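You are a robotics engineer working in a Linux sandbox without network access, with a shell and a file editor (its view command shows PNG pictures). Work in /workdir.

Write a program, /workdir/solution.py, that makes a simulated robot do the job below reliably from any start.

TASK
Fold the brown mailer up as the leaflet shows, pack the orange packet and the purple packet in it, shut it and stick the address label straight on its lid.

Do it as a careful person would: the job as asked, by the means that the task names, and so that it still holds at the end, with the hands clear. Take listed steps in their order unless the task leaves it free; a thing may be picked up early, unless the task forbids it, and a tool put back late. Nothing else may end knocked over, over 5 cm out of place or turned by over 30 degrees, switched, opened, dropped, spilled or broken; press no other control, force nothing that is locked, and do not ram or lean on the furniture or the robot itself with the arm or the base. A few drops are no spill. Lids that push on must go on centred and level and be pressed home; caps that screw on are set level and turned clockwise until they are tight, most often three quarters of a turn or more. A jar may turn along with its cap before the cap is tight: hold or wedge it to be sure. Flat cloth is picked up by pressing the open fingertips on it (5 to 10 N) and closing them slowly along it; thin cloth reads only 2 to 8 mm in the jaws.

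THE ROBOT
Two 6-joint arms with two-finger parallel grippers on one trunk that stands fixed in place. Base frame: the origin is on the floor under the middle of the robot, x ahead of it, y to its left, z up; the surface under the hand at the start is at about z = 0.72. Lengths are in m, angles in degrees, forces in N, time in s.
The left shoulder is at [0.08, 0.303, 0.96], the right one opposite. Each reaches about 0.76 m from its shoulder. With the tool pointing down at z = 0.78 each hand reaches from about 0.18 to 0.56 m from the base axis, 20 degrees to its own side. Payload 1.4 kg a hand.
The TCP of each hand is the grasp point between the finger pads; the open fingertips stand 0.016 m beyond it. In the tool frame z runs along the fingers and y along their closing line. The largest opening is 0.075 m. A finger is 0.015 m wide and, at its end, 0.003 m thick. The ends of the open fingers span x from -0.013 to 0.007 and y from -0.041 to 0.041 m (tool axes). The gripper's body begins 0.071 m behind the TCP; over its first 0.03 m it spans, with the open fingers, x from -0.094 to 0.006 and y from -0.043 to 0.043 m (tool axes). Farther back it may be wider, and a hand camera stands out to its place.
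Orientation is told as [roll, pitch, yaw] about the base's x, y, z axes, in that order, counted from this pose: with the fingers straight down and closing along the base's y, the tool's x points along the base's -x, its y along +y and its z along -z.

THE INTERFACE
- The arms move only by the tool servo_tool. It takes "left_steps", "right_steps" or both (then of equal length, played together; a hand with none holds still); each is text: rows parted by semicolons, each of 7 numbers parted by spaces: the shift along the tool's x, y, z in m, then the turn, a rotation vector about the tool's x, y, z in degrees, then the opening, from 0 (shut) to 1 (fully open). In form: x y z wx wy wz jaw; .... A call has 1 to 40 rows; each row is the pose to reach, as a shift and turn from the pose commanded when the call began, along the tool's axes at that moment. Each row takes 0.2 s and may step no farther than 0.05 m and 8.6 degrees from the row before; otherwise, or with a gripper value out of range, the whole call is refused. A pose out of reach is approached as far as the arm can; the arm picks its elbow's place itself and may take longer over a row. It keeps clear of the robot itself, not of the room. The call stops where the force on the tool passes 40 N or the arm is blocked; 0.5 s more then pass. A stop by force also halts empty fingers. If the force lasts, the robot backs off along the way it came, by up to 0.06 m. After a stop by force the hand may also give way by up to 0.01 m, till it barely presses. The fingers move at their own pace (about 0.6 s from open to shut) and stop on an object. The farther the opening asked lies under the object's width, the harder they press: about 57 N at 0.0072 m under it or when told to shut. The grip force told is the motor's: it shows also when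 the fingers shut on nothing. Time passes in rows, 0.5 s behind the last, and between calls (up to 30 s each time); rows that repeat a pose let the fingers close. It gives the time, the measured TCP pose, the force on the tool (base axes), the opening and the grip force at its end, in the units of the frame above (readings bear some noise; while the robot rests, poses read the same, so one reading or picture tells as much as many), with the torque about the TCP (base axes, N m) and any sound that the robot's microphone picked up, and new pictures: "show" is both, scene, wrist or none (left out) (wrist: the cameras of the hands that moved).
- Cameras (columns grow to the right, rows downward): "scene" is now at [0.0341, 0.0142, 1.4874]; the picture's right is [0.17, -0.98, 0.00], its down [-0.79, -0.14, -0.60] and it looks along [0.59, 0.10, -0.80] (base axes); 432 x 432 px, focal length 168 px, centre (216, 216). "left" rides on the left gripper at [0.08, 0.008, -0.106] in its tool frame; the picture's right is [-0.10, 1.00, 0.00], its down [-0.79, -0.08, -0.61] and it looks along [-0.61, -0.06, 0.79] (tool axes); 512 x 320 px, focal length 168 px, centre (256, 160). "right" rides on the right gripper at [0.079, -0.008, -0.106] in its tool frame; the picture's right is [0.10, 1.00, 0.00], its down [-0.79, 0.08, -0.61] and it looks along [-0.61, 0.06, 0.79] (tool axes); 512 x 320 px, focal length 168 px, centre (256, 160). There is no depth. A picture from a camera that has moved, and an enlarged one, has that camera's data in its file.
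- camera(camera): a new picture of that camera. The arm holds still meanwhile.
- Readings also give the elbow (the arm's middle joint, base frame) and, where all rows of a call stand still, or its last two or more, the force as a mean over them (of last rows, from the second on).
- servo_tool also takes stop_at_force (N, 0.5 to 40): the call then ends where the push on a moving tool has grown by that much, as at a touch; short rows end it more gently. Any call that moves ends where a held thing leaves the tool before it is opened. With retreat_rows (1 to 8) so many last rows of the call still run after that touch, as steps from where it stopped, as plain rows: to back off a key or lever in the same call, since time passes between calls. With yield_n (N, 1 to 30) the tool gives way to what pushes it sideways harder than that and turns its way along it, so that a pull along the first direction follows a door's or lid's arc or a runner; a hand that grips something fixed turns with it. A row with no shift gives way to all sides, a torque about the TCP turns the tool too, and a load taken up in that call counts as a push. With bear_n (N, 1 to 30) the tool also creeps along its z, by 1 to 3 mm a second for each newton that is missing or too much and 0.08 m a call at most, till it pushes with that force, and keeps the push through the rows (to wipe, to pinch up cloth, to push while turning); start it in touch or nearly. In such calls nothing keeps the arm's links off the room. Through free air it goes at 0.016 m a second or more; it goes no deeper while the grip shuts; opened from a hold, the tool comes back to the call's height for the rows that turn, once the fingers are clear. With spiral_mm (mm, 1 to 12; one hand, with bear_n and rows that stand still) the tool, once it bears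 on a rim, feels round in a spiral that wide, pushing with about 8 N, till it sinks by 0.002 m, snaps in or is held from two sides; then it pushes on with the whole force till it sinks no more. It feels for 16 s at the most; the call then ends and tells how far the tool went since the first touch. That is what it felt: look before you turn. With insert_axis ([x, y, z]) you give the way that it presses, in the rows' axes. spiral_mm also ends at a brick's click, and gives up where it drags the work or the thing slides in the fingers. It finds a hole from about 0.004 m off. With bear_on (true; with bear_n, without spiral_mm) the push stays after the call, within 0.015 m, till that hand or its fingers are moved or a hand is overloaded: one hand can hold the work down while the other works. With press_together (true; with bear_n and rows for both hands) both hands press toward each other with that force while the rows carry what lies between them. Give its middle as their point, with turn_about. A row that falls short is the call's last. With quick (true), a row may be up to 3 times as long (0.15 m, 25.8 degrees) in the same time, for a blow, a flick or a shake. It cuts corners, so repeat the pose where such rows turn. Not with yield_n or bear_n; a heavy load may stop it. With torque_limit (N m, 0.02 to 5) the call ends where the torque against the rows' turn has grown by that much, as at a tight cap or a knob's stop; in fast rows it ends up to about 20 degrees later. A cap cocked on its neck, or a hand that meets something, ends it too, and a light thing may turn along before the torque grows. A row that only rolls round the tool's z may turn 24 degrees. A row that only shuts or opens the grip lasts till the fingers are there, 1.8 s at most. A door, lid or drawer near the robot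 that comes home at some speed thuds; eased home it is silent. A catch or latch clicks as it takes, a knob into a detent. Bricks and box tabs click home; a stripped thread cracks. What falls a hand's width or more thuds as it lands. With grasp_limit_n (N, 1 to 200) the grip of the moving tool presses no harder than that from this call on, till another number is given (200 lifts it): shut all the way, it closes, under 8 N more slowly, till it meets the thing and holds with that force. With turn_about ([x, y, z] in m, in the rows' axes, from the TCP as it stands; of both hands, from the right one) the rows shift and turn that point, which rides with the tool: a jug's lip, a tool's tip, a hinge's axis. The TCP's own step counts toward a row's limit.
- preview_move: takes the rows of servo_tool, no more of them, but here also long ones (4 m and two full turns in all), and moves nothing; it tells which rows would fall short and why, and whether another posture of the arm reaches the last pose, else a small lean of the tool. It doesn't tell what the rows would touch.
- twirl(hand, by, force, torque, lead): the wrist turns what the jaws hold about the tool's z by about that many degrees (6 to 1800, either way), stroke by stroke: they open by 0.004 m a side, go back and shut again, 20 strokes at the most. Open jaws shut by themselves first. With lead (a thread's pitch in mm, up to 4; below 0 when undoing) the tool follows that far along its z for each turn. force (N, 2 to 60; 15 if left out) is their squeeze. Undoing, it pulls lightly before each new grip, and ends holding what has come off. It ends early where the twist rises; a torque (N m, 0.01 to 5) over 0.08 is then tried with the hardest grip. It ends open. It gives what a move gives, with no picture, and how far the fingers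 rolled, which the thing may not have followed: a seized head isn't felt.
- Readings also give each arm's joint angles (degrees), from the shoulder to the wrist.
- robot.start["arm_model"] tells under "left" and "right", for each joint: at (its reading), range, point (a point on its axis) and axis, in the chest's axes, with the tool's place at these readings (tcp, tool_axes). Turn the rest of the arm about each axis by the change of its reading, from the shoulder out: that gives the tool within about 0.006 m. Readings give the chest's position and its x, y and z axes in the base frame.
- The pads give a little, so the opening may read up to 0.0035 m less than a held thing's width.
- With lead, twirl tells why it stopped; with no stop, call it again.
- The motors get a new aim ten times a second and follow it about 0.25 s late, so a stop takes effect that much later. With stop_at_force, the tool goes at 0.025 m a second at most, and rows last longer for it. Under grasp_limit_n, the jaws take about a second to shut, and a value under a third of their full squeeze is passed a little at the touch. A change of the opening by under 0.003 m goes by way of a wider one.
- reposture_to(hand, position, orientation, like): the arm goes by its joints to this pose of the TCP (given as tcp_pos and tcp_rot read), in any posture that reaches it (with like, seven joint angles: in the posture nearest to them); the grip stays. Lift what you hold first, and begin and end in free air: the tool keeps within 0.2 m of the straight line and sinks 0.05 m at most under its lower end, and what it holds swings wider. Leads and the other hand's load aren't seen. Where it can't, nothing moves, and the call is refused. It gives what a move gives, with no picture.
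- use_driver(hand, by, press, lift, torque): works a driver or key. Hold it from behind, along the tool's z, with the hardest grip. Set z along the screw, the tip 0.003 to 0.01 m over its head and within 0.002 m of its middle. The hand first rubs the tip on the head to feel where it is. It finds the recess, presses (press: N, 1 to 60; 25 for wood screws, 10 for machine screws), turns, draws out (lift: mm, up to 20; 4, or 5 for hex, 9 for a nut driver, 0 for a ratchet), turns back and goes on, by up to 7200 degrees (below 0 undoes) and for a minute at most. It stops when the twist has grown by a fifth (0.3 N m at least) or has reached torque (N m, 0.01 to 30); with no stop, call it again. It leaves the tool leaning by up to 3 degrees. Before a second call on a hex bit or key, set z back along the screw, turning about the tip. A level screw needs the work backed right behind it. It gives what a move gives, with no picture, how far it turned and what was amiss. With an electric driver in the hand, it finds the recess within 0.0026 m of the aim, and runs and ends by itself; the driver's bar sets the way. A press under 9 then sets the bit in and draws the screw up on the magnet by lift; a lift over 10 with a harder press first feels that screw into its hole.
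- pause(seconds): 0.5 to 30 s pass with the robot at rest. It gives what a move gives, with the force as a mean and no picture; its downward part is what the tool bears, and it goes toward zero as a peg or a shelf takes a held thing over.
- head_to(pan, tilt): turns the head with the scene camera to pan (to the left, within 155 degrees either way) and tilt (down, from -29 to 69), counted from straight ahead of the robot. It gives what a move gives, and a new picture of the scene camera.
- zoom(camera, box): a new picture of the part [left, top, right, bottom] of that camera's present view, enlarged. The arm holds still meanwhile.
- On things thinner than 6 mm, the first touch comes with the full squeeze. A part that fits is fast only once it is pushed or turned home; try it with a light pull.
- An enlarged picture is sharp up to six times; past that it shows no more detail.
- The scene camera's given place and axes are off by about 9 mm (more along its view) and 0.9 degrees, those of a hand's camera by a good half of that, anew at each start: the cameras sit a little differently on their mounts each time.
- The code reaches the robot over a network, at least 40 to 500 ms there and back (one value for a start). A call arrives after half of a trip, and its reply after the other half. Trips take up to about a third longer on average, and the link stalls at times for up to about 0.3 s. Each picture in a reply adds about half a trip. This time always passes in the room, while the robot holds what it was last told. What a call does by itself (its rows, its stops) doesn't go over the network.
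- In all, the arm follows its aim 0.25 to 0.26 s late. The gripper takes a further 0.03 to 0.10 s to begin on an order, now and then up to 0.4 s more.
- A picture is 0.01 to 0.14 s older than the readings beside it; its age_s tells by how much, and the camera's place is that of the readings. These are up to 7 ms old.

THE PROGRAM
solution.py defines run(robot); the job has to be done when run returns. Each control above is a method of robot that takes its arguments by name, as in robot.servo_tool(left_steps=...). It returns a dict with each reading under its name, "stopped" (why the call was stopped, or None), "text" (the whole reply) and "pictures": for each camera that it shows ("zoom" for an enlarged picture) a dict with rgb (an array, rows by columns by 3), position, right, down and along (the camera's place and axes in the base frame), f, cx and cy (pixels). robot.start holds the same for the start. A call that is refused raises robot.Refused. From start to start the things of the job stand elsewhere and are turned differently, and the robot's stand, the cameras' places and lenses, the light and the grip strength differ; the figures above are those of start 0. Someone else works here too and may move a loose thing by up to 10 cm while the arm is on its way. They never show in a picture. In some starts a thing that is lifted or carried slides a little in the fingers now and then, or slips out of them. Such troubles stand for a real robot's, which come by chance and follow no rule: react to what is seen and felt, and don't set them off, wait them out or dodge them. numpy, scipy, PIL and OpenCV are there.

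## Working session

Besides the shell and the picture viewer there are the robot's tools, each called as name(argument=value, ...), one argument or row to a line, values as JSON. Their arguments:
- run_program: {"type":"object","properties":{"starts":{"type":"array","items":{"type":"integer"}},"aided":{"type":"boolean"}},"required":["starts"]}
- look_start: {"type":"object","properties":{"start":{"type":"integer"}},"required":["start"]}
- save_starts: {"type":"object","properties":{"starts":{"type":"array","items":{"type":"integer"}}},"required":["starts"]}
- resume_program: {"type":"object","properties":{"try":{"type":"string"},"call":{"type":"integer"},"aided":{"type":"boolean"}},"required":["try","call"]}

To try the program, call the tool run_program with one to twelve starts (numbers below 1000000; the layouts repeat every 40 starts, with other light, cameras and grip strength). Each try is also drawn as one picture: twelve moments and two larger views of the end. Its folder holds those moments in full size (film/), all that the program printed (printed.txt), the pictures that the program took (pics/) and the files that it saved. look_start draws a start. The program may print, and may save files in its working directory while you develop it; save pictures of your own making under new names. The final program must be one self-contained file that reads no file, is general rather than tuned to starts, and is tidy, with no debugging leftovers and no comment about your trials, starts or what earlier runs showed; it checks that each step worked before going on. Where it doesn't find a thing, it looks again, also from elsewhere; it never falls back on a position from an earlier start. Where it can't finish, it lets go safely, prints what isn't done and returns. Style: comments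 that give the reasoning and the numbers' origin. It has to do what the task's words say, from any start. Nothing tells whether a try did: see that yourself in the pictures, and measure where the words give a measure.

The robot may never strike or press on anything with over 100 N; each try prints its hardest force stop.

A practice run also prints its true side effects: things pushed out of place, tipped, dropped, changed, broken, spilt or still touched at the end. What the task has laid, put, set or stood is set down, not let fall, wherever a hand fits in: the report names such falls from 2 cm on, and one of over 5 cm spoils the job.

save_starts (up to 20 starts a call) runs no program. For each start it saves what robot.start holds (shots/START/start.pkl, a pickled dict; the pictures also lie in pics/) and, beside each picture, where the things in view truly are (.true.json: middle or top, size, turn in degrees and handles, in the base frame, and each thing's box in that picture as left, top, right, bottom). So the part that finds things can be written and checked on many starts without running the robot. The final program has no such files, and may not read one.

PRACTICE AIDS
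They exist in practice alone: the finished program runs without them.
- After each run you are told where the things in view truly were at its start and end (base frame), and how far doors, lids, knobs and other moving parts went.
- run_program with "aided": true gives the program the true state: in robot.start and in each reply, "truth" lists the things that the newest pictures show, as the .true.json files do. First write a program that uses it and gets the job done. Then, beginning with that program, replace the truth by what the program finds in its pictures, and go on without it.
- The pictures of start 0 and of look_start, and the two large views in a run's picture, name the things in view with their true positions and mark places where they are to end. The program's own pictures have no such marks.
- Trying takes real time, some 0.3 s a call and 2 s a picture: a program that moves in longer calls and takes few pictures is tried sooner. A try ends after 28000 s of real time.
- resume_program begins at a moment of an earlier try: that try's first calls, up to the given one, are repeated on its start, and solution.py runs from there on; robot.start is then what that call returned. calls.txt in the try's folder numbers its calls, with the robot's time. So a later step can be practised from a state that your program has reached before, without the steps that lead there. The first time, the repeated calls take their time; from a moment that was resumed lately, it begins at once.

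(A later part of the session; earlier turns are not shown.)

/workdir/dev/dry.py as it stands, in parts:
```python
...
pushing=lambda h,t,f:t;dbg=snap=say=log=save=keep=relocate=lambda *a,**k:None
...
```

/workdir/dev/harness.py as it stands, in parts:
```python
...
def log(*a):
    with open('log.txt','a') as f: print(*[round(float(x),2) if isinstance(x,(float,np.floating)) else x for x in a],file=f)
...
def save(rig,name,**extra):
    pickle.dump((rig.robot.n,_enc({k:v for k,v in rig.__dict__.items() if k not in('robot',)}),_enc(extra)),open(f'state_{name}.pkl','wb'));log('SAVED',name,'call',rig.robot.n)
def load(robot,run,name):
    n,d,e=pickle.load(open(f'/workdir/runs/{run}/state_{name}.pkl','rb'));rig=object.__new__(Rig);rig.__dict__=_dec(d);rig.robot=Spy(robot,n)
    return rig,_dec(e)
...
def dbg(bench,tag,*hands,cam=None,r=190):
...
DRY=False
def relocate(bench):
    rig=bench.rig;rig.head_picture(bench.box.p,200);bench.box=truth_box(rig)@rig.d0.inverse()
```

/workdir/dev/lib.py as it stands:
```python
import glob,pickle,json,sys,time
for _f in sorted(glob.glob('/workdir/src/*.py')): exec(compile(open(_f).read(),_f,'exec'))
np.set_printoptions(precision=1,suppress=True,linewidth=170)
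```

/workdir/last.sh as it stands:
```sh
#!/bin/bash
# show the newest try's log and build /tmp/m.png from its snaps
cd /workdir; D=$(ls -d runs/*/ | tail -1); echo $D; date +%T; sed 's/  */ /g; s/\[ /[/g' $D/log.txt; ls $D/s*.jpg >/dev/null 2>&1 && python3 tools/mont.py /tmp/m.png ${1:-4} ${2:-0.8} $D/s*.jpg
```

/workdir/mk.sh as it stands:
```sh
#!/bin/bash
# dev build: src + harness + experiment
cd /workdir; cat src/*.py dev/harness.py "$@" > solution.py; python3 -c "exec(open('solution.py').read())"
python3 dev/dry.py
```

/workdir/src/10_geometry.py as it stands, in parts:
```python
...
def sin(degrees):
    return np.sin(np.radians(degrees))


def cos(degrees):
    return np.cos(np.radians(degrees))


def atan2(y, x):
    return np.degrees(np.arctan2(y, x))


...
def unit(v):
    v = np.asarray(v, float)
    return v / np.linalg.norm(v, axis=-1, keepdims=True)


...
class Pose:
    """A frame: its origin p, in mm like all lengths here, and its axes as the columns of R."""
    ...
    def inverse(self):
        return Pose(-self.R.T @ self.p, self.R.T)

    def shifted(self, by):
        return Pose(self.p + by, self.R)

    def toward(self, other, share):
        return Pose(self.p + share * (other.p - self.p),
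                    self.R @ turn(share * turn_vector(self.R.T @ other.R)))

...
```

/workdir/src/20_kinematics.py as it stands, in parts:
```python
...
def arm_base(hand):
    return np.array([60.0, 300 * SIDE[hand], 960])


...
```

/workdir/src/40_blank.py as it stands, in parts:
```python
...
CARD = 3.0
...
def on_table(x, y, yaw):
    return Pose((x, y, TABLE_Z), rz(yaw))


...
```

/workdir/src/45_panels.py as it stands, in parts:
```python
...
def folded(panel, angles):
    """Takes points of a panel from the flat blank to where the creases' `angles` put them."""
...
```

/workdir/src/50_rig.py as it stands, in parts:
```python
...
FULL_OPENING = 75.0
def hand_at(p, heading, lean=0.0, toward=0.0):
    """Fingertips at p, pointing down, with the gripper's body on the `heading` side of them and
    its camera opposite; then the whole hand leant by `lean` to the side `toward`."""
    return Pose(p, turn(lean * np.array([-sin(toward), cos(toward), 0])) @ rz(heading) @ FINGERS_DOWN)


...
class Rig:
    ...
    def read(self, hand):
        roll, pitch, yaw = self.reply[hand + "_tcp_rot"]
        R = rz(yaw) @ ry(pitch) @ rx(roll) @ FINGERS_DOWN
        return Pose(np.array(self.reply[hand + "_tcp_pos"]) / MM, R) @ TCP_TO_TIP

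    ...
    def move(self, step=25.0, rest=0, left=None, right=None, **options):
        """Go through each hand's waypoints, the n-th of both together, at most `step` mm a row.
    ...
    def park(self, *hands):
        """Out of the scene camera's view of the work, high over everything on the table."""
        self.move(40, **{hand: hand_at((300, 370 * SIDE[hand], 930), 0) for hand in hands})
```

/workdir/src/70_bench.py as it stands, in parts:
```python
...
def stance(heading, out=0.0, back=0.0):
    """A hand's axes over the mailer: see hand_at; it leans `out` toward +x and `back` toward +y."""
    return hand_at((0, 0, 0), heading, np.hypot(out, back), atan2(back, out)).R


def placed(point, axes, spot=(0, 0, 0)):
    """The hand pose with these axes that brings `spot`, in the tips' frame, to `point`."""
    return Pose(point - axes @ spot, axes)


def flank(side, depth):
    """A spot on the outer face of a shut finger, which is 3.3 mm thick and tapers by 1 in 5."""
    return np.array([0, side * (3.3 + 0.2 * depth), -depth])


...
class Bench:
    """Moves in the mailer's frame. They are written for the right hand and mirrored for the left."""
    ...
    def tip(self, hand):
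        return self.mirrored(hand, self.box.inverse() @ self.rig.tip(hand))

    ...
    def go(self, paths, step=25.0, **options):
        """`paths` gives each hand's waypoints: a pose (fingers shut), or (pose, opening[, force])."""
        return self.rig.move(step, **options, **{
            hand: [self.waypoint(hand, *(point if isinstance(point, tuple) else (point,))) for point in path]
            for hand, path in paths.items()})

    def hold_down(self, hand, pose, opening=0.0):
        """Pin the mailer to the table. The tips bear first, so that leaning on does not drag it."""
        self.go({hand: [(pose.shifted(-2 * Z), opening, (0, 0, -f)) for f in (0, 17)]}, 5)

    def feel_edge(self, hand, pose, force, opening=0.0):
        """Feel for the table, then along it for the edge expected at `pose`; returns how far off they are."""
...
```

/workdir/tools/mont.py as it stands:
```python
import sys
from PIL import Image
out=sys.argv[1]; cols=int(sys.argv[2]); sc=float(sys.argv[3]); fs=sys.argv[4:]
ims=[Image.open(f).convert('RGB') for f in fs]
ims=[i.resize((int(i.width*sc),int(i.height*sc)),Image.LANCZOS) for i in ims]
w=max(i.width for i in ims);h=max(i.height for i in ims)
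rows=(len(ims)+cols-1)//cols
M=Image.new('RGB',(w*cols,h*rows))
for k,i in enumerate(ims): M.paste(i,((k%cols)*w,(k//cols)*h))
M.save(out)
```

resume_program(
  try="027_start1",
  call=47,
  aided=true,
)

```text
start 1: the program ran to its end; ended at 312 s after 35 calls; force stops 0; side effects: ord mailer is still touched; ord mailer front is still touched; picture: runs/029_start1/film.png
truly, at the start (base frame, m): brown mailer middle [0.414, -0.024, 0.721], turned -91.0 degrees; orange packet middle [0.505, 0.259, 0.728], turned 54.0 degrees; brown mailer inside top [0.418, -0.024, 0.723], turned -91.0 degrees; purple packet middle [0.601, 0.2, 0.728], turned 85.0 degrees; address label middle [0.459, -0.368, 0.795], turned -84.0 degrees; brown mailer right front ear middle [0.333, -0.125, 0.721], turned to -0.0 degrees (shut 90.0, open 0.0); pin cap middle [0.38, 0.535, 0.738], turned -47.0 degrees; brown mailer right wall top middle [0.412, -0.166, 0.721], turned to 0.0 degrees (shut 90.0, open 0.0); brown mailer right outer wall middle [0.412, -0.135, 0.721], turned to -0.0 degrees (shut 90.0, open 0.0); brown mailer right inner wall middle [0.411, -0.196, 0.721], turned to 0.0 degrees (shut 90.0, open 0.0); brown mailer front wall middle [0.334, -0.023, 0.721], turned to 0.0 degrees (shut 90.0, open 0.0); wooden hub middle [0.39, 0.615, 0.746], turned -118.0 degrees; axle cap middle [0.445, 0.534, 0.742], turned 81.0 degrees; brown mailer right back ear middle [0.491, -0.128, 0.721], turned to 0.0 degrees (shut 90.0, open 0.0); bobbin cradle middle [0.465, 0.58, 0.73], turned -90.0 degrees; brown mailer back wall middle [0.494, -0.025, 0.721], turned to -0.0 degrees (shut 90.0, open 0.0)
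truly, at the end (base frame, m): brown mailer middle [0.449, -0.027, 0.721], turned -86.0 degrees; orange packet middle [0.505, 0.259, 0.728], turned 54.0 degrees; brown mailer inside top [0.453, -0.027, 0.723], turned -86.0 degrees; purple packet middle [0.601, 0.2, 0.728], turned 85.0 degrees; brown mailer front wall middle [0.375, -0.033, 0.737], turned to 35.9 degrees (shut 90.0, open 0.0); brown mailer left outer wall middle [0.441, 0.083, 0.722], turned to 0.2 degrees (shut 90.0, open 0.0); brown mailer left back ear middle [0.52, 0.081, 0.722], turned to 0.2 degrees (shut 90.0, open 0.0); brown mailer right front ear middle [0.383, -0.135, 0.736], turned to -2.4 degrees (shut 90.0, open 0.0); brown mailer back wall middle [0.529, -0.021, 0.722], turned to 0.1 degrees (shut 90.0, open 0.0); brown mailer left wall top middle [0.438, 0.114, 0.722], turned to -0.0 degrees (shut 90.0, open 0.0); brown mailer left front ear middle [0.367, 0.07, 0.736], turned to -2.4 degrees (shut 90.0, open 0.0); brown mailer left inner wall middle [0.436, 0.144, 0.722], turned to -0.0 degrees (shut 90.0, open 0.0); brown mailer right outer wall middle [0.458, -0.138, 0.722], turned to 0.0 degrees (shut 90.0, open 0.0); brown mailer left lid wing middle [0.601, 0.077, 0.722], turned to 0.0 degrees (shut 90.0, open 0.0); brown mailer right wall top middle [0.46, -0.169, 0.722], turned to -0.1 degrees (shut 90.0, open 0.0); brown mailer lid middle [0.607, -0.015, 0.722], turned to -0.2 degrees (shut 90.0, open 0.0)
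truly, parts that move: brown mailer right front ear turns from 90 (shut) to 0 (open) degrees: -0 at the start, -15.3 to -0 on the way, -2.4 at the end; brown mailer right wall top turns from 90 (shut) to 0 (open) degrees: 0 at the start, -0.1 to 0 on the way, -0.1 at the end; brown mailer right outer wall turns from 90 (shut) to 0 (open) degrees: -0 at the start, -0 to 0.3 on the way, 0 at the end; brown mailer right inner wall turns from 90 (shut) to 0 (open) degrees: 0 at the start, 0 to 0 on the way, -0 at the end; brown mailer front wall turns from 90 (shut) to 0 (open) degrees: 0 at the start, 0 to 142.2 on the way, 35.9 at the end; brown mailer right back ear turns from 90 (shut) to 0 (open) degrees: 0 at the start, 0 to 0.3 on the way, 0.3 at the end; brown mailer back wall turns from 90 (shut) to 0 (open) degrees: -0 at the start, -0.1 to 0.2 on the way, 0.1 at the end; brown mailer left front ear turns from 90 (shut) to 0 (open) degrees: -0 at the start, -15.3 to -0 on the way, -2.4 at the end
```

```bash
cd /workdir && ./last.sh 3 .7
```

```text
runs/029_start1/
16:56:08
#48 t88 d[-0 0 0] F=51
#53 t106 150 0 d[3 5 4] F=142 Lfe=-15 Rfe=-15 |r [42.8 -10.9 28. ] e[-4 -8 5] F[1 -5 12]
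#54 t112 off d[3 6 4] F=76 Lfe=-2 Rfe=-2
#57 t124 150 5 d[0 -0 0] |r [46.9 -2.2 23.9] e[0 0 1] F[0 -2 0]
#58 t130 off d[0 -0 0] F=38
#61 t158 150 20 d[1 -0 0] F=59 |r [46.5 -2.7 23.2] e[-1 0 1] F[1 0 0]
#62 t163 off d[1 -0 0] F=37
#64 t171 165 0 d[-0 -0 0] F=58 |r [47.9 -4.1 10.9] e[0 1 1] F[1 -3 1]
#65 t177 off d[-0 -0 0] F=37
#68 t190 165 5 d[-0 -0 0] F=58 |r [47.5 -3.2 10.9] e[-1 2 1] F[1 -4 1]
#69 t196 off d[-0 -0 0] F=36
#72 t224 165 20 d[-0 -0 0] F=58 |r [47.8 -4.9 10. ] e[-1 0 0] F[1 -1 1]
#73 t231 off d[1 -0 0] F=36
#75 t238 180 0 d[0 -0 0] F=57 |r [49.2 -8.4 1.5] e[0 2 4] F[0 2 8]
#76 t245 off d[0 -0 0] F=36
#79 t274 180 20 d[0 -0 0] F=57 |r [48.6 -8.2 1.7] e[-1 2 5] F[2 -2 8]
#80 t281 off d[0 -0 0] F=36
#82 t312 later d[0 -0 -1] 
```

```bash
cd /workdir
cat > src/76_sides.py <<'E'
# -------------------------------------------------------------- side walls

def roll_side(bench, hand):
    def on_inner(outer, bend, depth, out=0.0, opening=0.0):
        """The inner finger's tip on the inner wall's outer face, `depth` from its free edge."""
        wall = folded("inner", {"outer": outer, "top": bend / 2, "inner": bend / 2})
        side = np.interp(outer + bend, (150, 210), (3.3, 0))
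        return placed(wall @ (197.7 - depth, 0, 0), stance(90, out, -20), (0, opening / 2 + side, 0))

    start = on_inner(0, 0, -7)
    bench.go({hand: [start.shifted(z * Z) for z in (60, 12)]})
    level = bench.feel_edge(hand, on_inner(0, 0, 0), np.array((-5, 0, 0)))
    dbg(bench, "felt", hand)
    bench.go({hand: [(on_inner(o, b, d).shifted(level * s), 0, (-f, 0, 0)) for o, b, d, s, f in (
        (0, 0, 0, 1, 6), (6, 6, 0, 1, 6), (15, 16, 0, 1, 5), (30, 28, 2, 1, 4), (50, 40, 15, 0, 3))]}, 12)
    dbg(bench, "up", hand, cam=hand)
    bench.go({hand: [(on_inner(o, b, 15, out, w), w, (-2, 0, 0)) for o, b, out, w in (
        (70, 54, 0, 20), (88, 70, -4, 45), (92, 90, -8, 62))]}, 12)
    dbg(bench, "over", hand, cam=hand)
    bench.go({hand: [(on_inner(90, b, 15, out, w), w) for b, out, w in ((110, -4, 62), (130, 0, 50), (150, 0, 34))]}, 8)
    dbg(bench, "down", hand, cam=hand)
    home = Pose((79.7, 0, 20), stance(90, 0, -20))
    bench.go({hand: [(home.shifted(-3 * X), 20), (home, 10)]}, 8, rest=2)
    dbg(bench, "10", hand, cam=hand)
    bench.go({hand: [(home, 0)]}, 8, rest=2)
    dbg(bench, "pinched", hand, cam=hand)
    bench.go({hand: [(home, 30), (home, 30), (home.shifted(70 * Z), 30)]})
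    dbg(bench, "off", hand, cam=hand)


E
cat > dev/e1.py <<'E'
def main(robot):
    rig,e=load(robot,'006_start1','cal');bench=Bench(rig,e['B']);dbg(bench,'')
    held=Pose((55,0,CARD),stance(180,40,0))
    bench.go({'left':[held.shifted(60*Z),held.shifted(10*Z)]});bench.hold_down('left',held)
    roll_side(bench,'right')
    save(rig,'side',B=bench.box)
E
./mk.sh dev/e1.py
```

```text
dry done
```

resume_program(
  try="006_start1",
  call=25,
  aided=true,
)

```text
start 1: the program ran to its end; ended at 75 s after 17 calls; force stops 0; side effects: ord mailer is still touched; picture: runs/030_start1/film.png
truly, at the start (base frame, m): brown mailer middle [0.414, -0.024, 0.721], turned -91.0 degrees; orange packet middle [0.505, 0.259, 0.728], turned 54.0 degrees; brown mailer inside top [0.418, -0.024, 0.723], turned -91.0 degrees; purple packet middle [0.601, 0.2, 0.728], turned 85.0 degrees; address label middle [0.459, -0.368, 0.795], turned -84.0 degrees; brown mailer right front ear middle [0.333, -0.125, 0.721], turned to -0.0 degrees (shut 90.0, open 0.0); pin cap middle [0.38, 0.535, 0.738], turned -47.0 degrees; brown mailer right wall top middle [0.412, -0.166, 0.721], turned to 0.0 degrees (shut 90.0, open 0.0); brown mailer right outer wall middle [0.412, -0.135, 0.721], turned to -0.0 degrees (shut 90.0, open 0.0); brown mailer right inner wall middle [0.411, -0.196, 0.721], turned to 0.0 degrees (shut 90.0, open 0.0); brown mailer front wall middle [0.334, -0.023, 0.721], turned to 0.0 degrees (shut 90.0, open 0.0); wooden hub middle [0.39, 0.615, 0.746], turned -118.0 degrees; axle cap middle [0.445, 0.534, 0.742], turned 81.0 degrees; brown mailer right back ear middle [0.491, -0.128, 0.721], turned to 0.0 degrees (shut 90.0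, open 0.0); bobbin cradle middle [0.465, 0.58, 0.73], turned -90.0 degrees; brown mailer back wall middle [0.494, -0.025, 0.721], turned to -0.0 degrees (shut 90.0, open 0.0)
truly, at the end (base frame, m): brown mailer middle [0.414, -0.024, 0.721], turned -91.0 degrees; orange packet middle [0.505, 0.259, 0.728], turned 54.0 degrees; brown mailer inside top [0.418, -0.024, 0.723], turned -91.0 degrees; purple packet middle [0.601, 0.2, 0.728], turned 85.0 degrees; address label middle [0.459, -0.368, 0.795], turned -84.0 degrees; brown mailer left outer wall middle [0.415, 0.087, 0.721], turned to 0.0 degrees (shut 90.0, open 0.0); brown mailer right inner wall middle [0.412, -0.131, 0.78], turned to 1.6 degrees (shut 90.0, open 0.0); brown mailer left wall top middle [0.416, 0.118, 0.722], turned to -0.0 degrees (shut 90.0, open 0.0); brown mailer right wall top middle [0.412, -0.15, 0.756], turned to 91.3 degrees (shut 90.0, open 0.0); brown mailer left back ear middle [0.494, 0.078, 0.722], turned to 0.0 degrees (shut 90.0, open 0.0); brown mailer left front ear middle [0.336, 0.08, 0.722], turned to 0.0 degrees (shut 90.0, open 0.0); brown mailer right outer wall middle [0.412, -0.13, 0.737], turned to 35.3 degrees (shut 90.0, open 0.0); brown mailer left inner wall middle [0.416, 0.148, 0.722], turned to -0.0 degrees (shut 90.0, open 0.0); brown mailer front wall middle [0.334, -0.023, 0.722], turned to 0.0 degrees (shut 90.0, open 0.0); brown mailer back wall middle [0.494, -0.025, 0.722], turned to 0.0 degrees (shut 90.0, open 0.0); brown mailer right front ear middle [0.334, -0.126, 0.722], turned to 0.0 degrees (shut 90.0, open 0.0)
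truly, parts that move: brown mailer right front ear turns from 90 (shut) to 0 (open) degrees: -0 at the start, -0 to -0 on the way, 0 at the end; brown mailer right wall top turns from 90 (shut) to 0 (open) degrees: 0 at the start, 0 to 156.9 on the way, 91.3 at the end; brown mailer right outer wall turns from 90 (shut) to 0 (open) degrees: -0 at the start, -0 to 90 on the way, 35.3 at the end; brown mailer right inner wall turns from 90 (shut) to 0 (open) degrees: 0 at the start, 0 to 13.6 on the way, 1.6 at the end; brown mailer front wall turns from 90 (shut) to 0 (open) degrees: 0 at the start, 0 to 0 on the way, 0 at the end; brown mailer right back ear turns from 90 (shut) to 0 (open) degrees: 0 at the start, 0 to 0 on the way, 0 at the end; brown mailer back wall turns from 90 (shut) to 0 (open) degrees: -0 at the start, -0 to -0 on the way, 0 at the end; brown mailer left inner wall turns from 90 (shut) to 0 (open) degrees: 0 at the start, 0 to 0 on the way, -0 at the end
```

```bash
cd /workdir && ./last.sh 3 .8
```

```text
runs/030_start1/
17:02:07
#25 t42 d[0 0 0] 
#30 t58 felt d[0 0 0] |r [198.9 -0.9 -2.2] e[15 7 4] F[4 -1 16]
#32 t61 up d[0 0 0] Ri=14 Ro=36 Rt=53 |r [120.1 1.9 89.2] e[5 -1 0] F[4 -5 1]
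#34 t64 over d[0 0 0] Ri=11 Ro=90 Rt=73 |r [60.2 2.2 68.6] e[-3 1 2] F[4 -5 2] w61.6
#36 t67 down d[0 0 0] Ri=9 Ro=39 Rt=147 |r [105. -0.6 31.3] e[32 -1 5] F[8 2 10] w34.2
#38 t69 10 d[0 0 0] Ri=6 Ro=32 Rt=157 |r [83.6 0.8 22.2] e[4 1 2] F[0 1 2] w9.5
#40 t71 pinched d[0 0 0] Ro=39 |r [82.6 0.9 21.9] e[3 1 2] F[0 2 2]
#42 t74 off d[0 0 0] Ri=2 Ro=35 Rt=91 |r [80. -0. 88.7] e[0 0 -1] F[1 -1 -2] w30.0
SAVED side call 42
```

View /tmp/m.png

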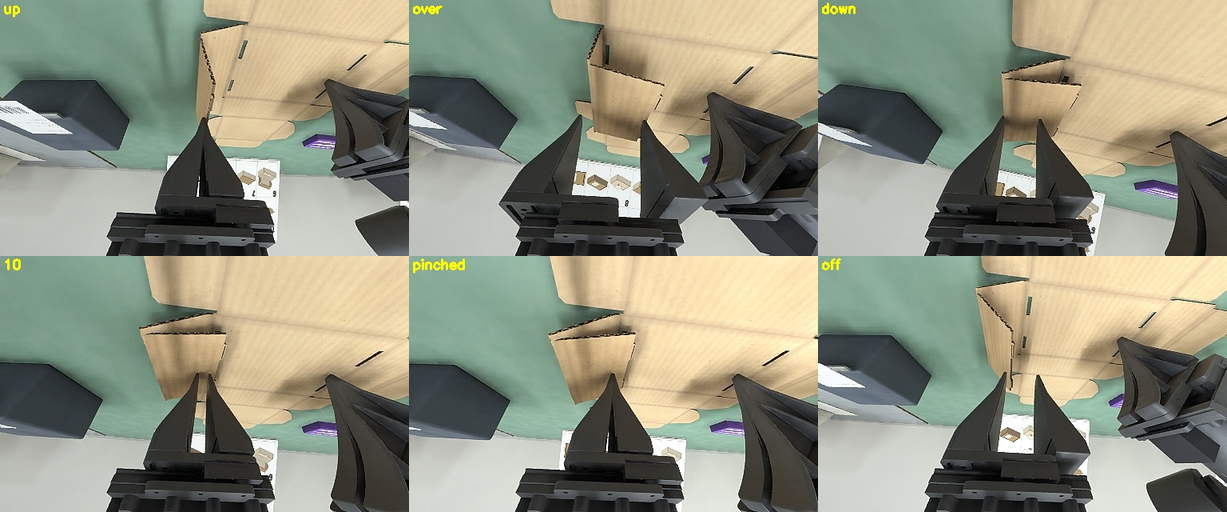

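```bash
cd /workdir
cat > dev/e1.py <<'E'
def main(robot):
    rig,e=load(robot,'006_start1','cal');bench=Bench(rig,e['B']);dbg(bench,'')
    def drag(goal,heading,f):
        held=Pose((0,0,CARD),stance(heading,20*-cos(heading),20*-sin(heading)))
        bench.go({'right':[(held.shifted(z*Z),75) for z in (40,8)]})
        bench.go({'right':[(held.shifted(-2*Z),75),(held.shifted(-2*Z),75,(0,0,-f))]},5)
        d=bench.box.inverse()@goal
        bench.go({'right':[(d@held.shifted(-2*Z),75,(0,0,-f))]},8,rest=2)
        dbg(bench,f'want {d.p} {d.yaw:.0f}','right')
        bench.go({'right':[(d@held.shifted(z*Z),75) for z in (0,30)]},10);dbg(bench,'up')
        relocate(bench)
        if DRY: bench.box=goal
    drag(on_table(400,-20,-120),160,8)
    drag(on_table(400,-20,-90),130,15)
    drag(on_table(360,0,-90),140,5)
    drag(on_table(360,0,-90),140,5)
    rig.park('right');dbg(bench,'')
    save(rig,'placed',B=bench.box)
E
./mk.sh dev/e1.py
```

```text
dry done
```

resume_program(
  try="006_start1",
  call=25,
  aided=true,
)

```text
start 1: the program ran to its end; ended at 82 s after 21 calls; force stops 0; side effects: none; picture: runs/031_start1/film.png
truly, at the start (base frame, m): brown mailer middle [0.414, -0.024, 0.721], turned -91.0 degrees; orange packet middle [0.505, 0.259, 0.728], turned 54.0 degrees; brown mailer inside top [0.418, -0.024, 0.723], turned -91.0 degrees; purple packet middle [0.601, 0.2, 0.728], turned 85.0 degrees; address label middle [0.459, -0.368, 0.795], turned -84.0 degrees; brown mailer right front ear middle [0.333, -0.125, 0.721], turned to -0.0 degrees (shut 90.0, open 0.0); pin cap middle [0.38, 0.535, 0.738], turned -47.0 degrees; brown mailer right wall top middle [0.412, -0.166, 0.721], turned to 0.0 degrees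 (shut 90.0, open 0.0); brown mailer right outer wall middle [0.412, -0.135, 0.721], turned to -0.0 degrees (shut 90.0, open 0.0); brown mailer right inner wall middle [0.411, -0.196, 0.721], turned to 0.0 degrees (shut 90.0, open 0.0); brown mailer front wall middle [0.334, -0.023, 0.721], turned to 0.0 degrees (shut 90.0, open 0.0); wooden hub middle [0.39, 0.615, 0.746], turned -118.0 degrees; axle cap middle [0.445, 0.534, 0.742], turned 81.0 degrees; brown mailer right back ear middle [0.491, -0.128, 0.721], turned to 0.0 degrees (shut 90.0, open 0.0); bobbin cradle middle [0.465, 0.58, 0.73], turned -90.0 degrees; brown mailer back wall middle [0.494, -0.025, 0.721], turned to -0.0 degrees (shut 90.0, open 0.0)
truly, at the end (base frame, m): brown mailer middle [0.378, 0.002, 0.722], turned -91.0 degrees; orange packet middle [0.505, 0.259, 0.728], turned 54.0 degrees; brown mailer inside top [0.382, 0.001, 0.723], turned -91.0 degrees; purple packet middle [0.601, 0.2, 0.728], turned 85.0 degrees; address label middle [0.459, -0.368, 0.795], turned -84.0 degrees; pin cap middle [0.38, 0.535, 0.738], turned -47.0 degrees; label feeder middle [0.507, -0.363, 0.757], turned -84.0 degrees; axle cap middle [0.445, 0.534, 0.742], turned 81.0 degrees; brown mailer right inner wall middle [0.376, -0.171, 0.722], turned to 0.0 degrees (shut 90.0, open 0.0); brown mailer left inner wall middle [0.379, 0.174, 0.722], turned to -0.0 degrees (shut 90.0, open 0.0); brown mailer right wall top middle [0.376, -0.14, 0.722], turned to 0.0 degrees (shut 90.0, open 0.0); wooden hub middle [0.39, 0.615, 0.746], turned -118.0 degrees; brown mailer left wall top middle [0.379, 0.143, 0.722], turned to -0.0 degrees (shut 90.0, open 0.0); bobbin cradle middle [0.465, 0.58, 0.73], turned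 -90.0 degrees; brown mailer left front ear middle [0.3, 0.105, 0.722], turned to 0.0 degrees (shut 90.0, open 0.0); brown mailer right front ear middle [0.298, -0.1, 0.722], turned to 0.0 degrees (shut 90.0, open 0.0)
truly, parts that move: brown mailer right front ear turns from 90 (shut) to 0 (open) degrees: -0 at the start, -0 to -0 on the way, 0 at the end; brown mailer right wall top turns from 90 (shut) to 0 (open) degrees: 0 at the start, 0 to 0 on the way, 0 at the end; brown mailer right outer wall turns from 90 (shut) to 0 (open) degrees: -0 at the start, -0 to 0.1 on the way, 0 at the end; brown mailer right inner wall turns from 90 (shut) to 0 (open) degrees: 0 at the start, 0 to 0 on the way, 0 at the end; brown mailer front wall turns from 90 (shut) to 0 (open) degrees: 0 at the start, 0 to 0.2 on the way, 0.2 at the end; brown mailer right back ear turns from 90 (shut) to 0 (open) degrees: 0 at the start, 0 to 0 on the way, 0 at the end; brown mailer back wall turns from 90 (shut) to 0 (open) degrees: -0 at the start, -0 to -0 on the way, -0 at the end; brown mailer left inner wall turns from 90 (shut) to 0 (open) degrees: 0 at the start, 0 to 0 on the way, -0 at the end
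```

```bash
cd /workdir && ./last.sh 3 .8
```

```text
runs/031_start1/
17:08:44
#25 t42 d[0 0 0] 
#28 t51 want [-8.3 -15.8 0. ] -29 d[0 -1 0] |r [14.1 -12.5 3.5] e[13 14 12] F[12 1 26] w74.3
#29 t53 up d[-6 -2 0] 
#33 t59 want [-2.4 -13.7 0. ] 1 d[0 -0 0] |r [0.3 -7.9 -0.7] e[-14 25 15] F[4 3 24] w74.8
#34 t62 up d[0 -1 0] 
#38 t68 want [-21.5 -53.1 0. ] 1 d[-15 -21 0] |r [-22.7 -34.1 4.9] e[-7 25 9] F[5 1 12] w74.6
#39 t70 up d[-17 -27 0] 
#43 t76 want [-5.1 -25.8 0. ] 1 d[-1 -2 0] |r [-4.5 -8.2 4.7] e[-6 23 9] F[2 7 13] w74.3
#44 t78 up d[-3 -6 0] 
#46 t82 d[-0 -0 0] 
SAVED placed call 46
```

```bash
cd /workdir && cat > dev/e1.py <<'E'
def main(robot):
    rig,e=load(robot,'006_start1','cal');bench=Bench(rig,e['B']);dbg(bench,'')
    def reaching(hand,p):
        d=p-arm_base(hand);a=atan2(d[1],d[0])
        return hand_at(p,a+0,np.interp(np.hypot(*d[:2]),(380,560),(0,40)),a+180)
    def drag(goal,spots,f):
        start=bench.box
        def at(h,s,z): return reaching(h,start.toward(goal,s)@(*spots[h],z))
        rig.move(**{h:[(at(h,0,z),0) for z in (40,10)] for h in spots})
        rig.move(5,**{h:[at(h,0,0),pushing(h,at(h,0,-2),(0,0,-f))] for h in spots})
        p0={h:rig.tip(h).p for h in spots}
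        rig.move(10,rest=1,**{h:[pushing(h,at(h,s,-2),(f+3)*.7*unit(at(h,s+.01,0).p-at(h,s,0).p)-f*Z) for s in np.linspace(0,1,6)] for h in spots})
        dbg(bench,'dragged',*spots);p1={h:rig.tip(h).p for h in spots}
        rig.move(10,**{h:[rig.tip(h),rig.tip(h).shifted(30*Z)] for h in spots})
        relocate(bench)
        if DRY: bench.box=goal
        d=goal.inverse()@bench.box
        log('miss',d.p,d.yaw,'slip',[bench.box.inverse()@p1[h]-start.inverse()@p0[h] for h in spots])
    two={'left':(-150,0),'right':(150,0)}
    drag(on_table(390,-20,-125),two,1)
    drag(on_table(400,-20,-90),two,4)
    drag(on_table(360,40,-90),{'left':(-40,0)},1)
    drag(on_table(400,-20,-90),{'right':(150,0)},1)
    drag(on_table(360,0,-90),two,1)
    rig.park('right','left');dbg(bench,'')
    save(rig,'placed',B=bench.box)
E
./mk.sh dev/e1.py
```

```text
{'hands': (6, 'w5', 'w5', 2)} drag:rig.move(**{h:[(at(h,0,z),0) for z in (40,10)] for h in spots})
{'hands': (5, 'w5', 'w5', 0)} drag:rig.move(5,**{h:[at(h,0,0),pushing(h,at(h,0,-2),(0,0,-f))] for h in sp
{'hands': (6, 'w5', 'w5', 0)} drag:rig.move(10,rest=1,**{h:[pushing(h,at(h,s,-2),(f+3)*.7*unit(at(h,s+.01
dry done
```

resume_program(
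  try="006_start1",
  call=25,
  aided=true,
)

```text
start 1: the program ran to its end; ended at 92 s after 26 calls; force stops 0; side effects: none; picture: runs/032_start1/film.png
truly, at the start (base frame, m): brown mailer middle [0.414, -0.024, 0.721], turned -91.0 degrees; orange packet middle [0.505, 0.259, 0.728], turned 54.0 degrees; brown mailer inside top [0.418, -0.024, 0.723], turned -91.0 degrees; purple packet middle [0.601, 0.2, 0.728], turned 85.0 degrees; address label middle [0.459, -0.368, 0.795], turned -84.0 degrees; brown mailer right front ear middle [0.333, -0.125, 0.721], turned to -0.0 degrees (shut 90.0, open 0.0); pin cap middle [0.38, 0.535, 0.738], turned -47.0 degrees; brown mailer right wall top middle [0.412, -0.166, 0.721], turned to 0.0 degrees (shut 90.0, open 0.0); brown mailer right outer wall middle [0.412, -0.135, 0.721], turned to -0.0 degrees (shut 90.0, open 0.0); brown mailer right inner wall middle [0.411, -0.196, 0.721], turned to 0.0 degrees (shut 90.0, open 0.0); brown mailer front wall middle [0.334, -0.023, 0.721], turned to 0.0 degrees (shut 90.0, open 0.0); wooden hub middle [0.39, 0.615, 0.746], turned -118.0 degrees; axle cap middle [0.445, 0.534, 0.742], turned 81.0 degrees; brown mailer right back ear middle [0.491, -0.128, 0.721], turned to 0.0 degrees (shut 90.0, open 0.0); bobbin cradle middle [0.465, 0.58, 0.73], turned -90.0 degrees; brown mailer back wall middle [0.494, -0.025, 0.721], turned to -0.0 degrees (shut 90.0, open 0.0)
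truly, at the end (base frame, m): brown mailer middle [0.365, 0.001, 0.722], turned -89.0 degrees; orange packet middle [0.505, 0.259, 0.728], turned 54.0 degrees; brown mailer inside top [0.369, 0.001, 0.723], turned -89.0 degrees; purple packet middle [0.601, 0.2, 0.728], turned 85.0 degrees; address label middle [0.459, -0.368, 0.795], turned -84.0 degrees; pin cap middle [0.38, 0.535, 0.738], turned -47.0 degrees; label feeder middle [0.507, -0.363, 0.757], turned -84.0 degrees; axle cap middle [0.445, 0.534, 0.742], turned 81.0 degrees; brown mailer right inner wall middle [0.369, -0.171, 0.722], turned to 0.2 degrees (shut 90.0, open 0.0); brown mailer left inner wall middle [0.36, 0.173, 0.722], turned to 0.2 degrees (shut 90.0, open 0.0); brown mailer right wall top middle [0.368, -0.141, 0.722], turned to -0.2 degrees (shut 90.0, open 0.0); wooden hub middle [0.39, 0.615, 0.746], turned -118.0 degrees; brown mailer left wall top middle [0.361, 0.142, 0.722], turned to -0.2 degrees (shut 90.0, open 0.0); brown mailer right front ear middle [0.288, -0.104, 0.722], turned to 0.0 degrees (shut 90.0, open 0.0); brown mailer right outer wall middle [0.367, -0.11, 0.722], turned to 0.0 degrees (shut 90.0, open 0.0); bobbin cradle middle [0.465, 0.58, 0.73], turned -90.0 degrees
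truly, parts that move: brown mailer right front ear turns from 90 (shut) to 0 (open) degrees: -0 at the start, -0 to -0 on the way, 0 at the end; brown mailer right wall top turns from 90 (shut) to 0 (open) degrees: 0 at the start, -0.3 to 0 on the way, -0.2 at the end; brown mailer right outer wall turns from 90 (shut) to 0 (open) degrees: -0 at the start, -0 to -0 on the way, 0 at the end; brown mailer right inner wall turns from 90 (shut) to 0 (open) degrees: 0 at the start, 0 to 0.4 on the way, 0.2 at the end; brown mailer front wall turns from 90 (shut) to 0 (open) degrees: 0 at the start, 0 to 0.1 on the way, 0.1 at the end; brown mailer right back ear turns from 90 (shut) to 0 (open) degrees: 0 at the start, 0 to 0 on the way, 0 at the end; brown mailer back wall turns from 90 (shut) to 0 (open) degrees: -0 at the start, -0 to -0 on the way, -0 at the end; brown mailer left inner wall turns from 90 (shut) to 0 (open) degrees: 0 at the start, 0 to 0.4 on the way, 0.2 at the end
```

```bash
cd /workdir && ./last.sh 3 .8
```

```text
runs/032_start1/
17:11:57
#25 t42 d[0 0 0] 
#28 t52 dragged d[-13 -39 -21] |l [127. 67.2 2. ] e[2 -1 1] F[0 0 3] |r [120.4 -101. 0.7] e[6 17 3] F[1 6 10]
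miss [4.6 -15.3 0. ] 12.73 slip [array([4.1, 60.5, 2.4]), array([-4.4, -9. , 1.2])]
#33 t62 dragged d[-1 11 16] |l [141.1 -34.4 -1.2] e[4 19 3] F[3 4 10] |r [130.2 88.4 -0.7] e[9 -16 4] F[3 -6 7]
miss [-2.2 -12.8 0. ] -6.27 slip [array([2.7, -5.8, -0.6]), array([-1.8, 36.4, -0.6])]
#38 t71 dragged d[-31 -21 -0] |l [95.3 -40.1 -0. ] e[-9 8 2] F[1 -1 7]
miss [23.8 8.2 0. ] -6.27 slip [array([-24.6, -16.2, -1. ])]
#43 t80 dragged d[30 23 9] |r [183.4 56.5 -0.3] e[-1 -6 2] F[2 -4 4]
miss [-4.4 -11. 0. ] 2.73 slip [array([7.7, 6.7, -0.3])]
#48 t87 dragged d[-13 -21 -2] |l [164.6 -20.2 -0.7] e[-11 13 1] F[-4 6 8] |r [135.9 -33.1 -0. ] e[5 14 2] F[0 7 9]
miss [3.6 6.8 0. ] 0.73 slip [array([-1.7, -2.5, -0.2]), array([-1.5, -6. , 0.2])]
#51 t92 d[-0 0 0] 
SAVED placed call 51
```

```bash
cd /workdir && cp dev/e1.py dev/drag_test.py
python3 - <<'E'
s='''# ------------------------------------------------------ front and back walls

KEPT = 0.58                         # the share of its bend that a crease keeps...
SETTING_S = 8                       # ...after it has been held bent for this long
OTHER = {"left": "right", "right": "left"}


def pinch_up(bench, hand, pin, axes, span, lean):
    """Bend a flat panel up with one hand: one finger pins the card at `pin`, the other closes on the
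    panel's edge `span` away, and the hand rocks back on the first finger. `axes(lean)` is its stance."""
    def rocked(angle, width):
        return placed((*pin, CARD), axes(angle), (0, side * width / 2, 0))

    side = np.sign((axes(0) - axes(10))[2, 1])
    press = (0, 0, -14)
    wide = min(span + 9, FULL_OPENING)
    start = rocked(-3, wide)
    bench.go({hand: [(start.shifted(z * Z), wide) for z in (30, 8)]})
    bench.go({hand: [(start.shifted(-2 * Z), wide), (start.shifted(-2 * Z), wide, press)]}, 5)
    bench.go({hand: [(rocked(-3, span), span - 20, press)]}, rest=3, grasp_limit_n=14)
    dbg(bench, "shut", hand)
    bench.go({hand: [(rocked(a, span - a / 10), span - 20, press) for a in np.linspace(-3, lean, 6)[1:]]})
    dbg(bench, "leant", hand)
    end = rocked(lean / 2, span)
    bench.go({hand: [(end, span - 20, press), (end, wide), (end, wide), (rocked(lean / 3, wide).shifted(10 * Z), wide)]})
    dbg(bench, "off", hand)


def raise_front_wall(bench, hand):
    for lean in (24, 33):
        pinch_up(bench, hand, (50, -42), lambda lean: stance(180, 8, lean), 65, lean)
        relocate(bench)

    def on_wall(angle):
        depth = np.interp(angle, (40, 70), (16, 22))
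        wall, axes = folded("front", {"front": angle}), stance(180, 28, np.interp(angle, (70, 120), (-18, 0)))
        if angle < 80:
            return placed(wall @ (40, -107.2, 0), axes, flank(-1, depth))
        return placed(wall @ (40, depth - 107.2, 0), axes, flank(-1, 0))

    holder, held = OTHER[hand], Pose((50, 30, CARD), stance(180, 40, -5))
    start = on_wall(18).shifted(-12 * Y)
    bench.go({hand: [start.shifted(50 * Z)]}, grasp_limit_n=200)
    bench.go({holder: [(held.shifted(z * Z), 36) for z in (60, 10)], hand: [start.shifted(50 * Z), start]})
    bench.hold_down(holder, held, 36)
    bench.go({hand: [(on_wall(a), 0, (0, f, 0)) for a, f in ((18, 4), (30, 4), (45, 3), (60, 2), (75, 2))]}, 10)
    dbg(bench, "75", hand, holder)
    bench.go({hand: [(on_wall(a), 0, 3 * np.array((0, sin(a), cos(a)))) for a in (90, 105, 120, 130, 140)]}, 10)
    bench.rig.reply = bench.rig.robot.pause(seconds=SETTING_S)
    dbg(bench, "140", hand, holder, cam=hand)
    bench.go({hand: [on_wall(120), on_wall(95), on_wall(70), on_wall(70).shifted(50 * Z)]})
    bench.go({holder: [(held, 36), (held.shifted(70 * Z), 36)]})
    dbg(bench, "off", cam=hand)


'''
open('src/72_walls.py','w').write(s)
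E
cat > dev/e1.py <<'E'
def main(robot):
    rig,e=load(robot,'032_start1','placed');bench=Bench(rig,e['B']);dbg(bench,'')
    raise_front_wall(bench,'right')
    relocate(bench);save(rig,'front',B=bench.box)
E
./mk.sh dev/e1.py; python3 -c "
exec(open('dev/lib.py').read());print(stance(180),stance(90))"
```

```text
{'bar': ('right', 16)} raise_front_wall:bench.go({holder: [(held.shifted(z * Z), 36) for z in (60, 10)], hand:
dry done
[[ 1. -0.  0.]
 [-0. -1.  0.]
 [ 0.  0. -1.]] [[-0. -1.  0.]
 [-1.  0.  0.]
 [ 0.  0. -1.]]
```

resume_program(
  try="032_start1",
  call=51,
  aided=true,
)

```text
start 1: the program ran to its end; ended at 144 s after 23 calls; force stops 0; side effects: none; picture: runs/033_start1/film.png
truly, at the start (base frame, m): brown mailer middle [0.414, -0.024, 0.721], turned -91.0 degrees; orange packet middle [0.505, 0.259, 0.728], turned 54.0 degrees; brown mailer inside top [0.418, -0.024, 0.723], turned -91.0 degrees; purple packet middle [0.601, 0.2, 0.728], turned 85.0 degrees; address label middle [0.459, -0.368, 0.795], turned -84.0 degrees; brown mailer right front ear middle [0.333, -0.125, 0.721], turned to -0.0 degrees (shut 90.0, open 0.0); pin cap middle [0.38, 0.535, 0.738], turned -47.0 degrees; brown mailer right wall top middle [0.412, -0.166, 0.721], turned to 0.0 degrees (shut 90.0, open 0.0); brown mailer right outer wall middle [0.412, -0.135, 0.721], turned to -0.0 degrees (shut 90.0, open 0.0); brown mailer right inner wall middle [0.411, -0.196, 0.721], turned to 0.0 degrees (shut 90.0, open 0.0); brown mailer front wall middle [0.334, -0.023, 0.721], turned to 0.0 degrees (shut 90.0, open 0.0); wooden hub middle [0.39, 0.615, 0.746], turned -118.0 degrees; axle cap middle [0.445, 0.534, 0.742], turned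 81.0 degrees; brown mailer right back ear middle [0.491, -0.128, 0.721], turned to 0.0 degrees (shut 90.0, open 0.0); bobbin cradle middle [0.465, 0.58, 0.73], turned -90.0 degrees; brown mailer back wall middle [0.494, -0.025, 0.721], turned to -0.0 degrees (shut 90.0, open 0.0)
truly, at the end (base frame, m): brown mailer middle [0.391, -0.003, 0.722], turned -78.0 degrees; orange packet middle [0.505, 0.259, 0.728], turned 54.0 degrees; brown mailer inside top [0.395, -0.003, 0.723], turned -78.0 degrees; purple packet middle [0.601, 0.2, 0.728], turned 85.0 degrees; address label middle [0.459, -0.368, 0.795], turned -84.0 degrees; brown mailer front wall middle [0.316, -0.019, 0.734], turned to 28.1 degrees (shut 90.0, open 0.0); brown mailer left outer wall middle [0.368, 0.105, 0.722], turned to 0.5 degrees (shut 90.0, open 0.0); brown mailer left back ear middle [0.447, 0.113, 0.722], turned to 0.2 degrees (shut 90.0, open 0.0); brown mailer left wall top middle [0.362, 0.136, 0.722], turned to -0.2 degrees (shut 90.0, open 0.0); brown mailer right front ear middle [0.337, -0.119, 0.734], turned to 0.0 degrees (shut 90.0, open 0.0); brown mailer back wall middle [0.469, 0.013, 0.722], turned to 0.1 degrees (shut 90.0, open 0.0); brown mailer left front ear middle [0.296, 0.082, 0.734], turned to 0.1 degrees (shut 90.0, open 0.0); brown mailer left inner wall middle [0.356, 0.165, 0.722], turned to 0.2 degrees (shut 90.0, open 0.0); brown mailer right outer wall middle [0.413, -0.112, 0.722], turned to 0.5 degrees (shut 90.0, open 0.0); brown mailer left lid wing middle [0.528, 0.119, 0.722], turned to 0.0 degrees (shut 90.0, open 0.0); brown mailer lid middle [0.546, 0.029, 0.722], turned to -0.1 degrees (shut 90.0, open 0.0)
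truly, parts that move: brown mailer right front ear turns from 90 (shut) to 0 (open) degrees: -0 at the start, -0 to -0 on the way, 0 at the end; brown mailer right wall top turns from 90 (shut) to 0 (open) degrees: 0 at the start, -0.3 to 0 on the way, -0.2 at the end; brown mailer right outer wall turns from 90 (shut) to 0 (open) degrees: -0 at the start, -0 to 0.6 on the way, 0.5 at the end; brown mailer right inner wall turns from 90 (shut) to 0 (open) degrees: 0 at the start, 0 to 0.4 on the way, 0.2 at the end; brown mailer front wall turns from 90 (shut) to 0 (open) degrees: 0 at the start, 0 to 50.1 on the way, 28.1 at the end; brown mailer right back ear turns from 90 (shut) to 0 (open) degrees: 0 at the start, 0 to 0.3 on the way, 0.3 at the end; brown mailer back wall turns from 90 (shut) to 0 (open) degrees: -0 at the start, -0.1 to 0.1 on the way, 0.1 at the end; brown mailer left inner wall turns from 90 (shut) to 0 (open) degrees: 0 at the start, 0 to 0.4 on the way, 0.2 at the end
```

```bash
cd /workdir && ./last.sh 3 .8
```

```text
runs/033_start1/
17:15:15
#51 t92 d[-0 0 0] 
#54 t100 shut d[-0 -1 0] |r [51. -76.2 -0.8] e[-5 8 6] F[0 -4 16] w66.8
#55 t102 leant d[0 1 1] F=11 |r [51.9 -71.1 11.6] e[5 -15 11] F[0 -3 14] w49.2
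#56 t104 off d[1 3 1] |r [51.6 -79.3 17. ] e[1 -1 -1] F[-2 3 -2] w74.3
#60 t110 shut d[-0 -1 0] |r [51.1 -76.4 -0.9] e[-4 8 6] F[-1 -5 19] w64.0
#61 t112 leant d[-1 3 0] F=50 |r [51.7 -69.2 16.3] e[6 -22 19] F[0 -4 15] w54.1
#62 t114 off d[-1 7 1] F=20 |r [50.9 -78.8 19.2] e[0 0 -1] F[-3 5 -3] w73.6
#67 t127 75 d[2 3 1] F=47 |r [35. -86.6 27. ] e[8 -25 -10] F[1 -10 3] |l [53.8 23.8 -2. ] e[-26 22 23] F[6 1 26] w36.1
#70 t138 140 d[5 16 8] F=43 |r [49. -76.3 23.4] e[8 -52 0] F[3 -13 9] |l [51.3 29.2 -0.7] e[-28 27 25] F[4 2 24] w35.7
#73 t143 off d[5 16 9] F=28
SAVED front call 74
```

```bash
cd /workdir
python3 - <<'E'
s=open('src/72_walls.py').read()
s=s.replace("np.interp(angle, (40, 70), (16, 22))","np.interp(angle, (18, 55, 70, 105), (18, 9, 9, 22))")
s=s.replace("np.interp(angle, (70, 120), (-18, 0))","np.interp(angle, (70, 120), (-14, 0))")
open('src/72_walls.py','w').write(s)
E
./mk.sh dev/e1.py
```

```text
dry done
```

resume_program(
  try="032_start1",
  call=51,
  aided=true,
)

```text
start 1: the program ran to its end; ended at 129 s after 17 calls; force stops 1, the hardest at 40 N; side effects: ord mailer is still touched; picture: runs/034_start1/film.png
truly, at the start (base frame, m): brown mailer middle [0.414, -0.024, 0.721], turned -91.0 degrees; orange packet middle [0.505, 0.259, 0.728], turned 54.0 degrees; brown mailer inside top [0.418, -0.024, 0.723], turned -91.0 degrees; purple packet middle [0.601, 0.2, 0.728], turned 85.0 degrees; address label middle [0.459, -0.368, 0.795], turned -84.0 degrees; brown mailer right front ear middle [0.333, -0.125, 0.721], turned to -0.0 degrees (shut 90.0, open 0.0); pin cap middle [0.38, 0.535, 0.738], turned -47.0 degrees; brown mailer right wall top middle [0.412, -0.166, 0.721], turned to 0.0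 degrees (shut 90.0, open 0.0); brown mailer right outer wall middle [0.412, -0.135, 0.721], turned to -0.0 degrees (shut 90.0, open 0.0); brown mailer right inner wall middle [0.411, -0.196, 0.721], turned to 0.0 degrees (shut 90.0, open 0.0); brown mailer front wall middle [0.334, -0.023, 0.721], turned to 0.0 degrees (shut 90.0, open 0.0); wooden hub middle [0.39, 0.615, 0.746], turned -118.0 degrees; axle cap middle [0.445, 0.534, 0.742], turned 81.0 degrees; brown mailer right back ear middle [0.491, -0.128, 0.721], turned to 0.0 degrees (shut 90.0, open 0.0); bobbin cradle middle [0.465, 0.58, 0.73], turned -90.0 degrees; brown mailer back wall middle [0.494, -0.025, 0.721], turned to -0.0 degrees (shut 90.0, open 0.0)
truly, at the end (base frame, m): brown mailer middle [0.391, -0.003, 0.721], turned -78.0 degrees; orange packet middle [0.505, 0.259, 0.728], turned 54.0 degrees; brown mailer inside top [0.395, -0.002, 0.723], turned -78.0 degrees; purple packet middle [0.601, 0.2, 0.728], turned 85.0 degrees; brown mailer front wall middle [0.316, -0.019, 0.733], turned to 26.2 degrees (shut 90.0, open 0.0); brown mailer left outer wall middle [0.368, 0.105, 0.722], turned to 0.6 degrees (shut 90.0, open 0.0); brown mailer left back ear middle [0.447, 0.114, 0.722], turned to 0.3 degrees (shut 90.0, open 0.0); brown mailer right front ear middle [0.338, -0.12, 0.733], turned to 0.0 degrees (shut 90.0, open 0.0); brown mailer back wall middle [0.47, 0.013, 0.722], turned to 0.0 degrees (shut 90.0, open 0.0); brown mailer left wall top middle [0.362, 0.136, 0.722], turned to -0.2 degrees (shut 90.0, open 0.0); brown mailer left front ear middle [0.296, 0.082, 0.733], turned to 0.1 degrees (shut 90.0, open 0.0); brown mailer left inner wall middle [0.356, 0.165, 0.722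], turned to 0.2 degrees (shut 90.0, open 0.0); brown mailer right outer wall middle [0.414, -0.112, 0.722], turned to 0.2 degrees (shut 90.0, open 0.0); brown mailer left lid wing middle [0.528, 0.12, 0.722], turned to 0.0 degrees (shut 90.0, open 0.0); brown mailer lid middle [0.546, 0.03, 0.722], turned to -0.0 degrees (shut 90.0, open 0.0); brown mailer right wall top middle [0.421, -0.142, 0.722], turned to -0.2 degrees (shut 90.0, open 0.0)
truly, parts that move: brown mailer right front ear turns from 90 (shut) to 0 (open) degrees: -0 at the start, -0 to -0 on the way, 0 at the end; brown mailer right wall top turns from 90 (shut) to 0 (open) degrees: 0 at the start, -0.2 to 0 on the way, -0.2 at the end; brown mailer right outer wall turns from 90 (shut) to 0 (open) degrees: -0 at the start, -0 to 0.3 on the way, 0.2 at the end; brown mailer right inner wall turns from 90 (shut) to 0 (open) degrees: 0 at the start, 0 to 0.2 on the way, 0.2 at the end; brown mailer front wall turns from 90 (shut) to 0 (open) degrees: 0 at the start, 0 to 56.8 on the way, 26.2 at the end; brown mailer right back ear turns from 90 (shut) to 0 (open) degrees: 0 at the start, 0 to 0.1 on the way, 0.1 at the end; brown mailer back wall turns from 90 (shut) to 0 (open) degrees: -0 at the start, -0.1 to -0 on the way, 0 at the end; brown mailer left inner wall turns from 90 (shut) to 0 (open) degrees: 0.2 at the start, 0.2 to 0.2 on the way, 0.2 at the end
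```

```bash
cd /workdir && ./last.sh 3 .8
```

```text
runs/034_start1/
17:16:51
#51 t92 d[-0 0 0] 
#54 t100 shut d[-0 -1 0] |r [51.7 -76. -1. ] e[-4 8 6] F[-2 -5 18] w66.7
#55 t102 leant d[0 1 1] F=10 |r [52.1 -70.4 11.9] e[5 -14 12] F[-2 0 13] w50.8
#56 t104 off d[0 2 1] |r [51.2 -79.2 17.2] e[1 -1 -1] F[-2 4 -4] w73.7
#60 t110 shut d[0 0 0] |r [51.4 -75.9 -0.9] e[-4 8 6] F[-1 -4 18] w64.1
#61 t112 leant d[0 7 1] F=44 |r [52.1 -69. 15.9] e[7 -22 18] F[1 -4 14] w51.1
#62 t114 off d[0 7 1] F=20 |r [50.4 -79.7 19.1] e[0 -1 -1] F[-3 4 -2] w74.0
#67 t127 75 d[2 3 2] F=57 |r [37.2 -79.6 41.9] e[5 -17 -5] F[2 -8 0] |l [53.1 22.3 -2.3] e[-26 20 23] F[6 0 27] w36.5
 ! 68 stopped in row 6 (left hand): the force on the tool passed its limit at 40 N (the readings are from after the stop); the commanded pose is now the measured one
EXC AssertionError() [('main', "raise_front_wall(bench,'right')"), ('raise_front_wall', 'bench.go({hand: [(on_wall(a), 0, 3 * np.array((0, sin(a), co'), ('go', 'return self.rig.move(step, **options, **{'), ('move', 'stopped = self.send({hand: path[first:first + 40] for hand, ')]
```

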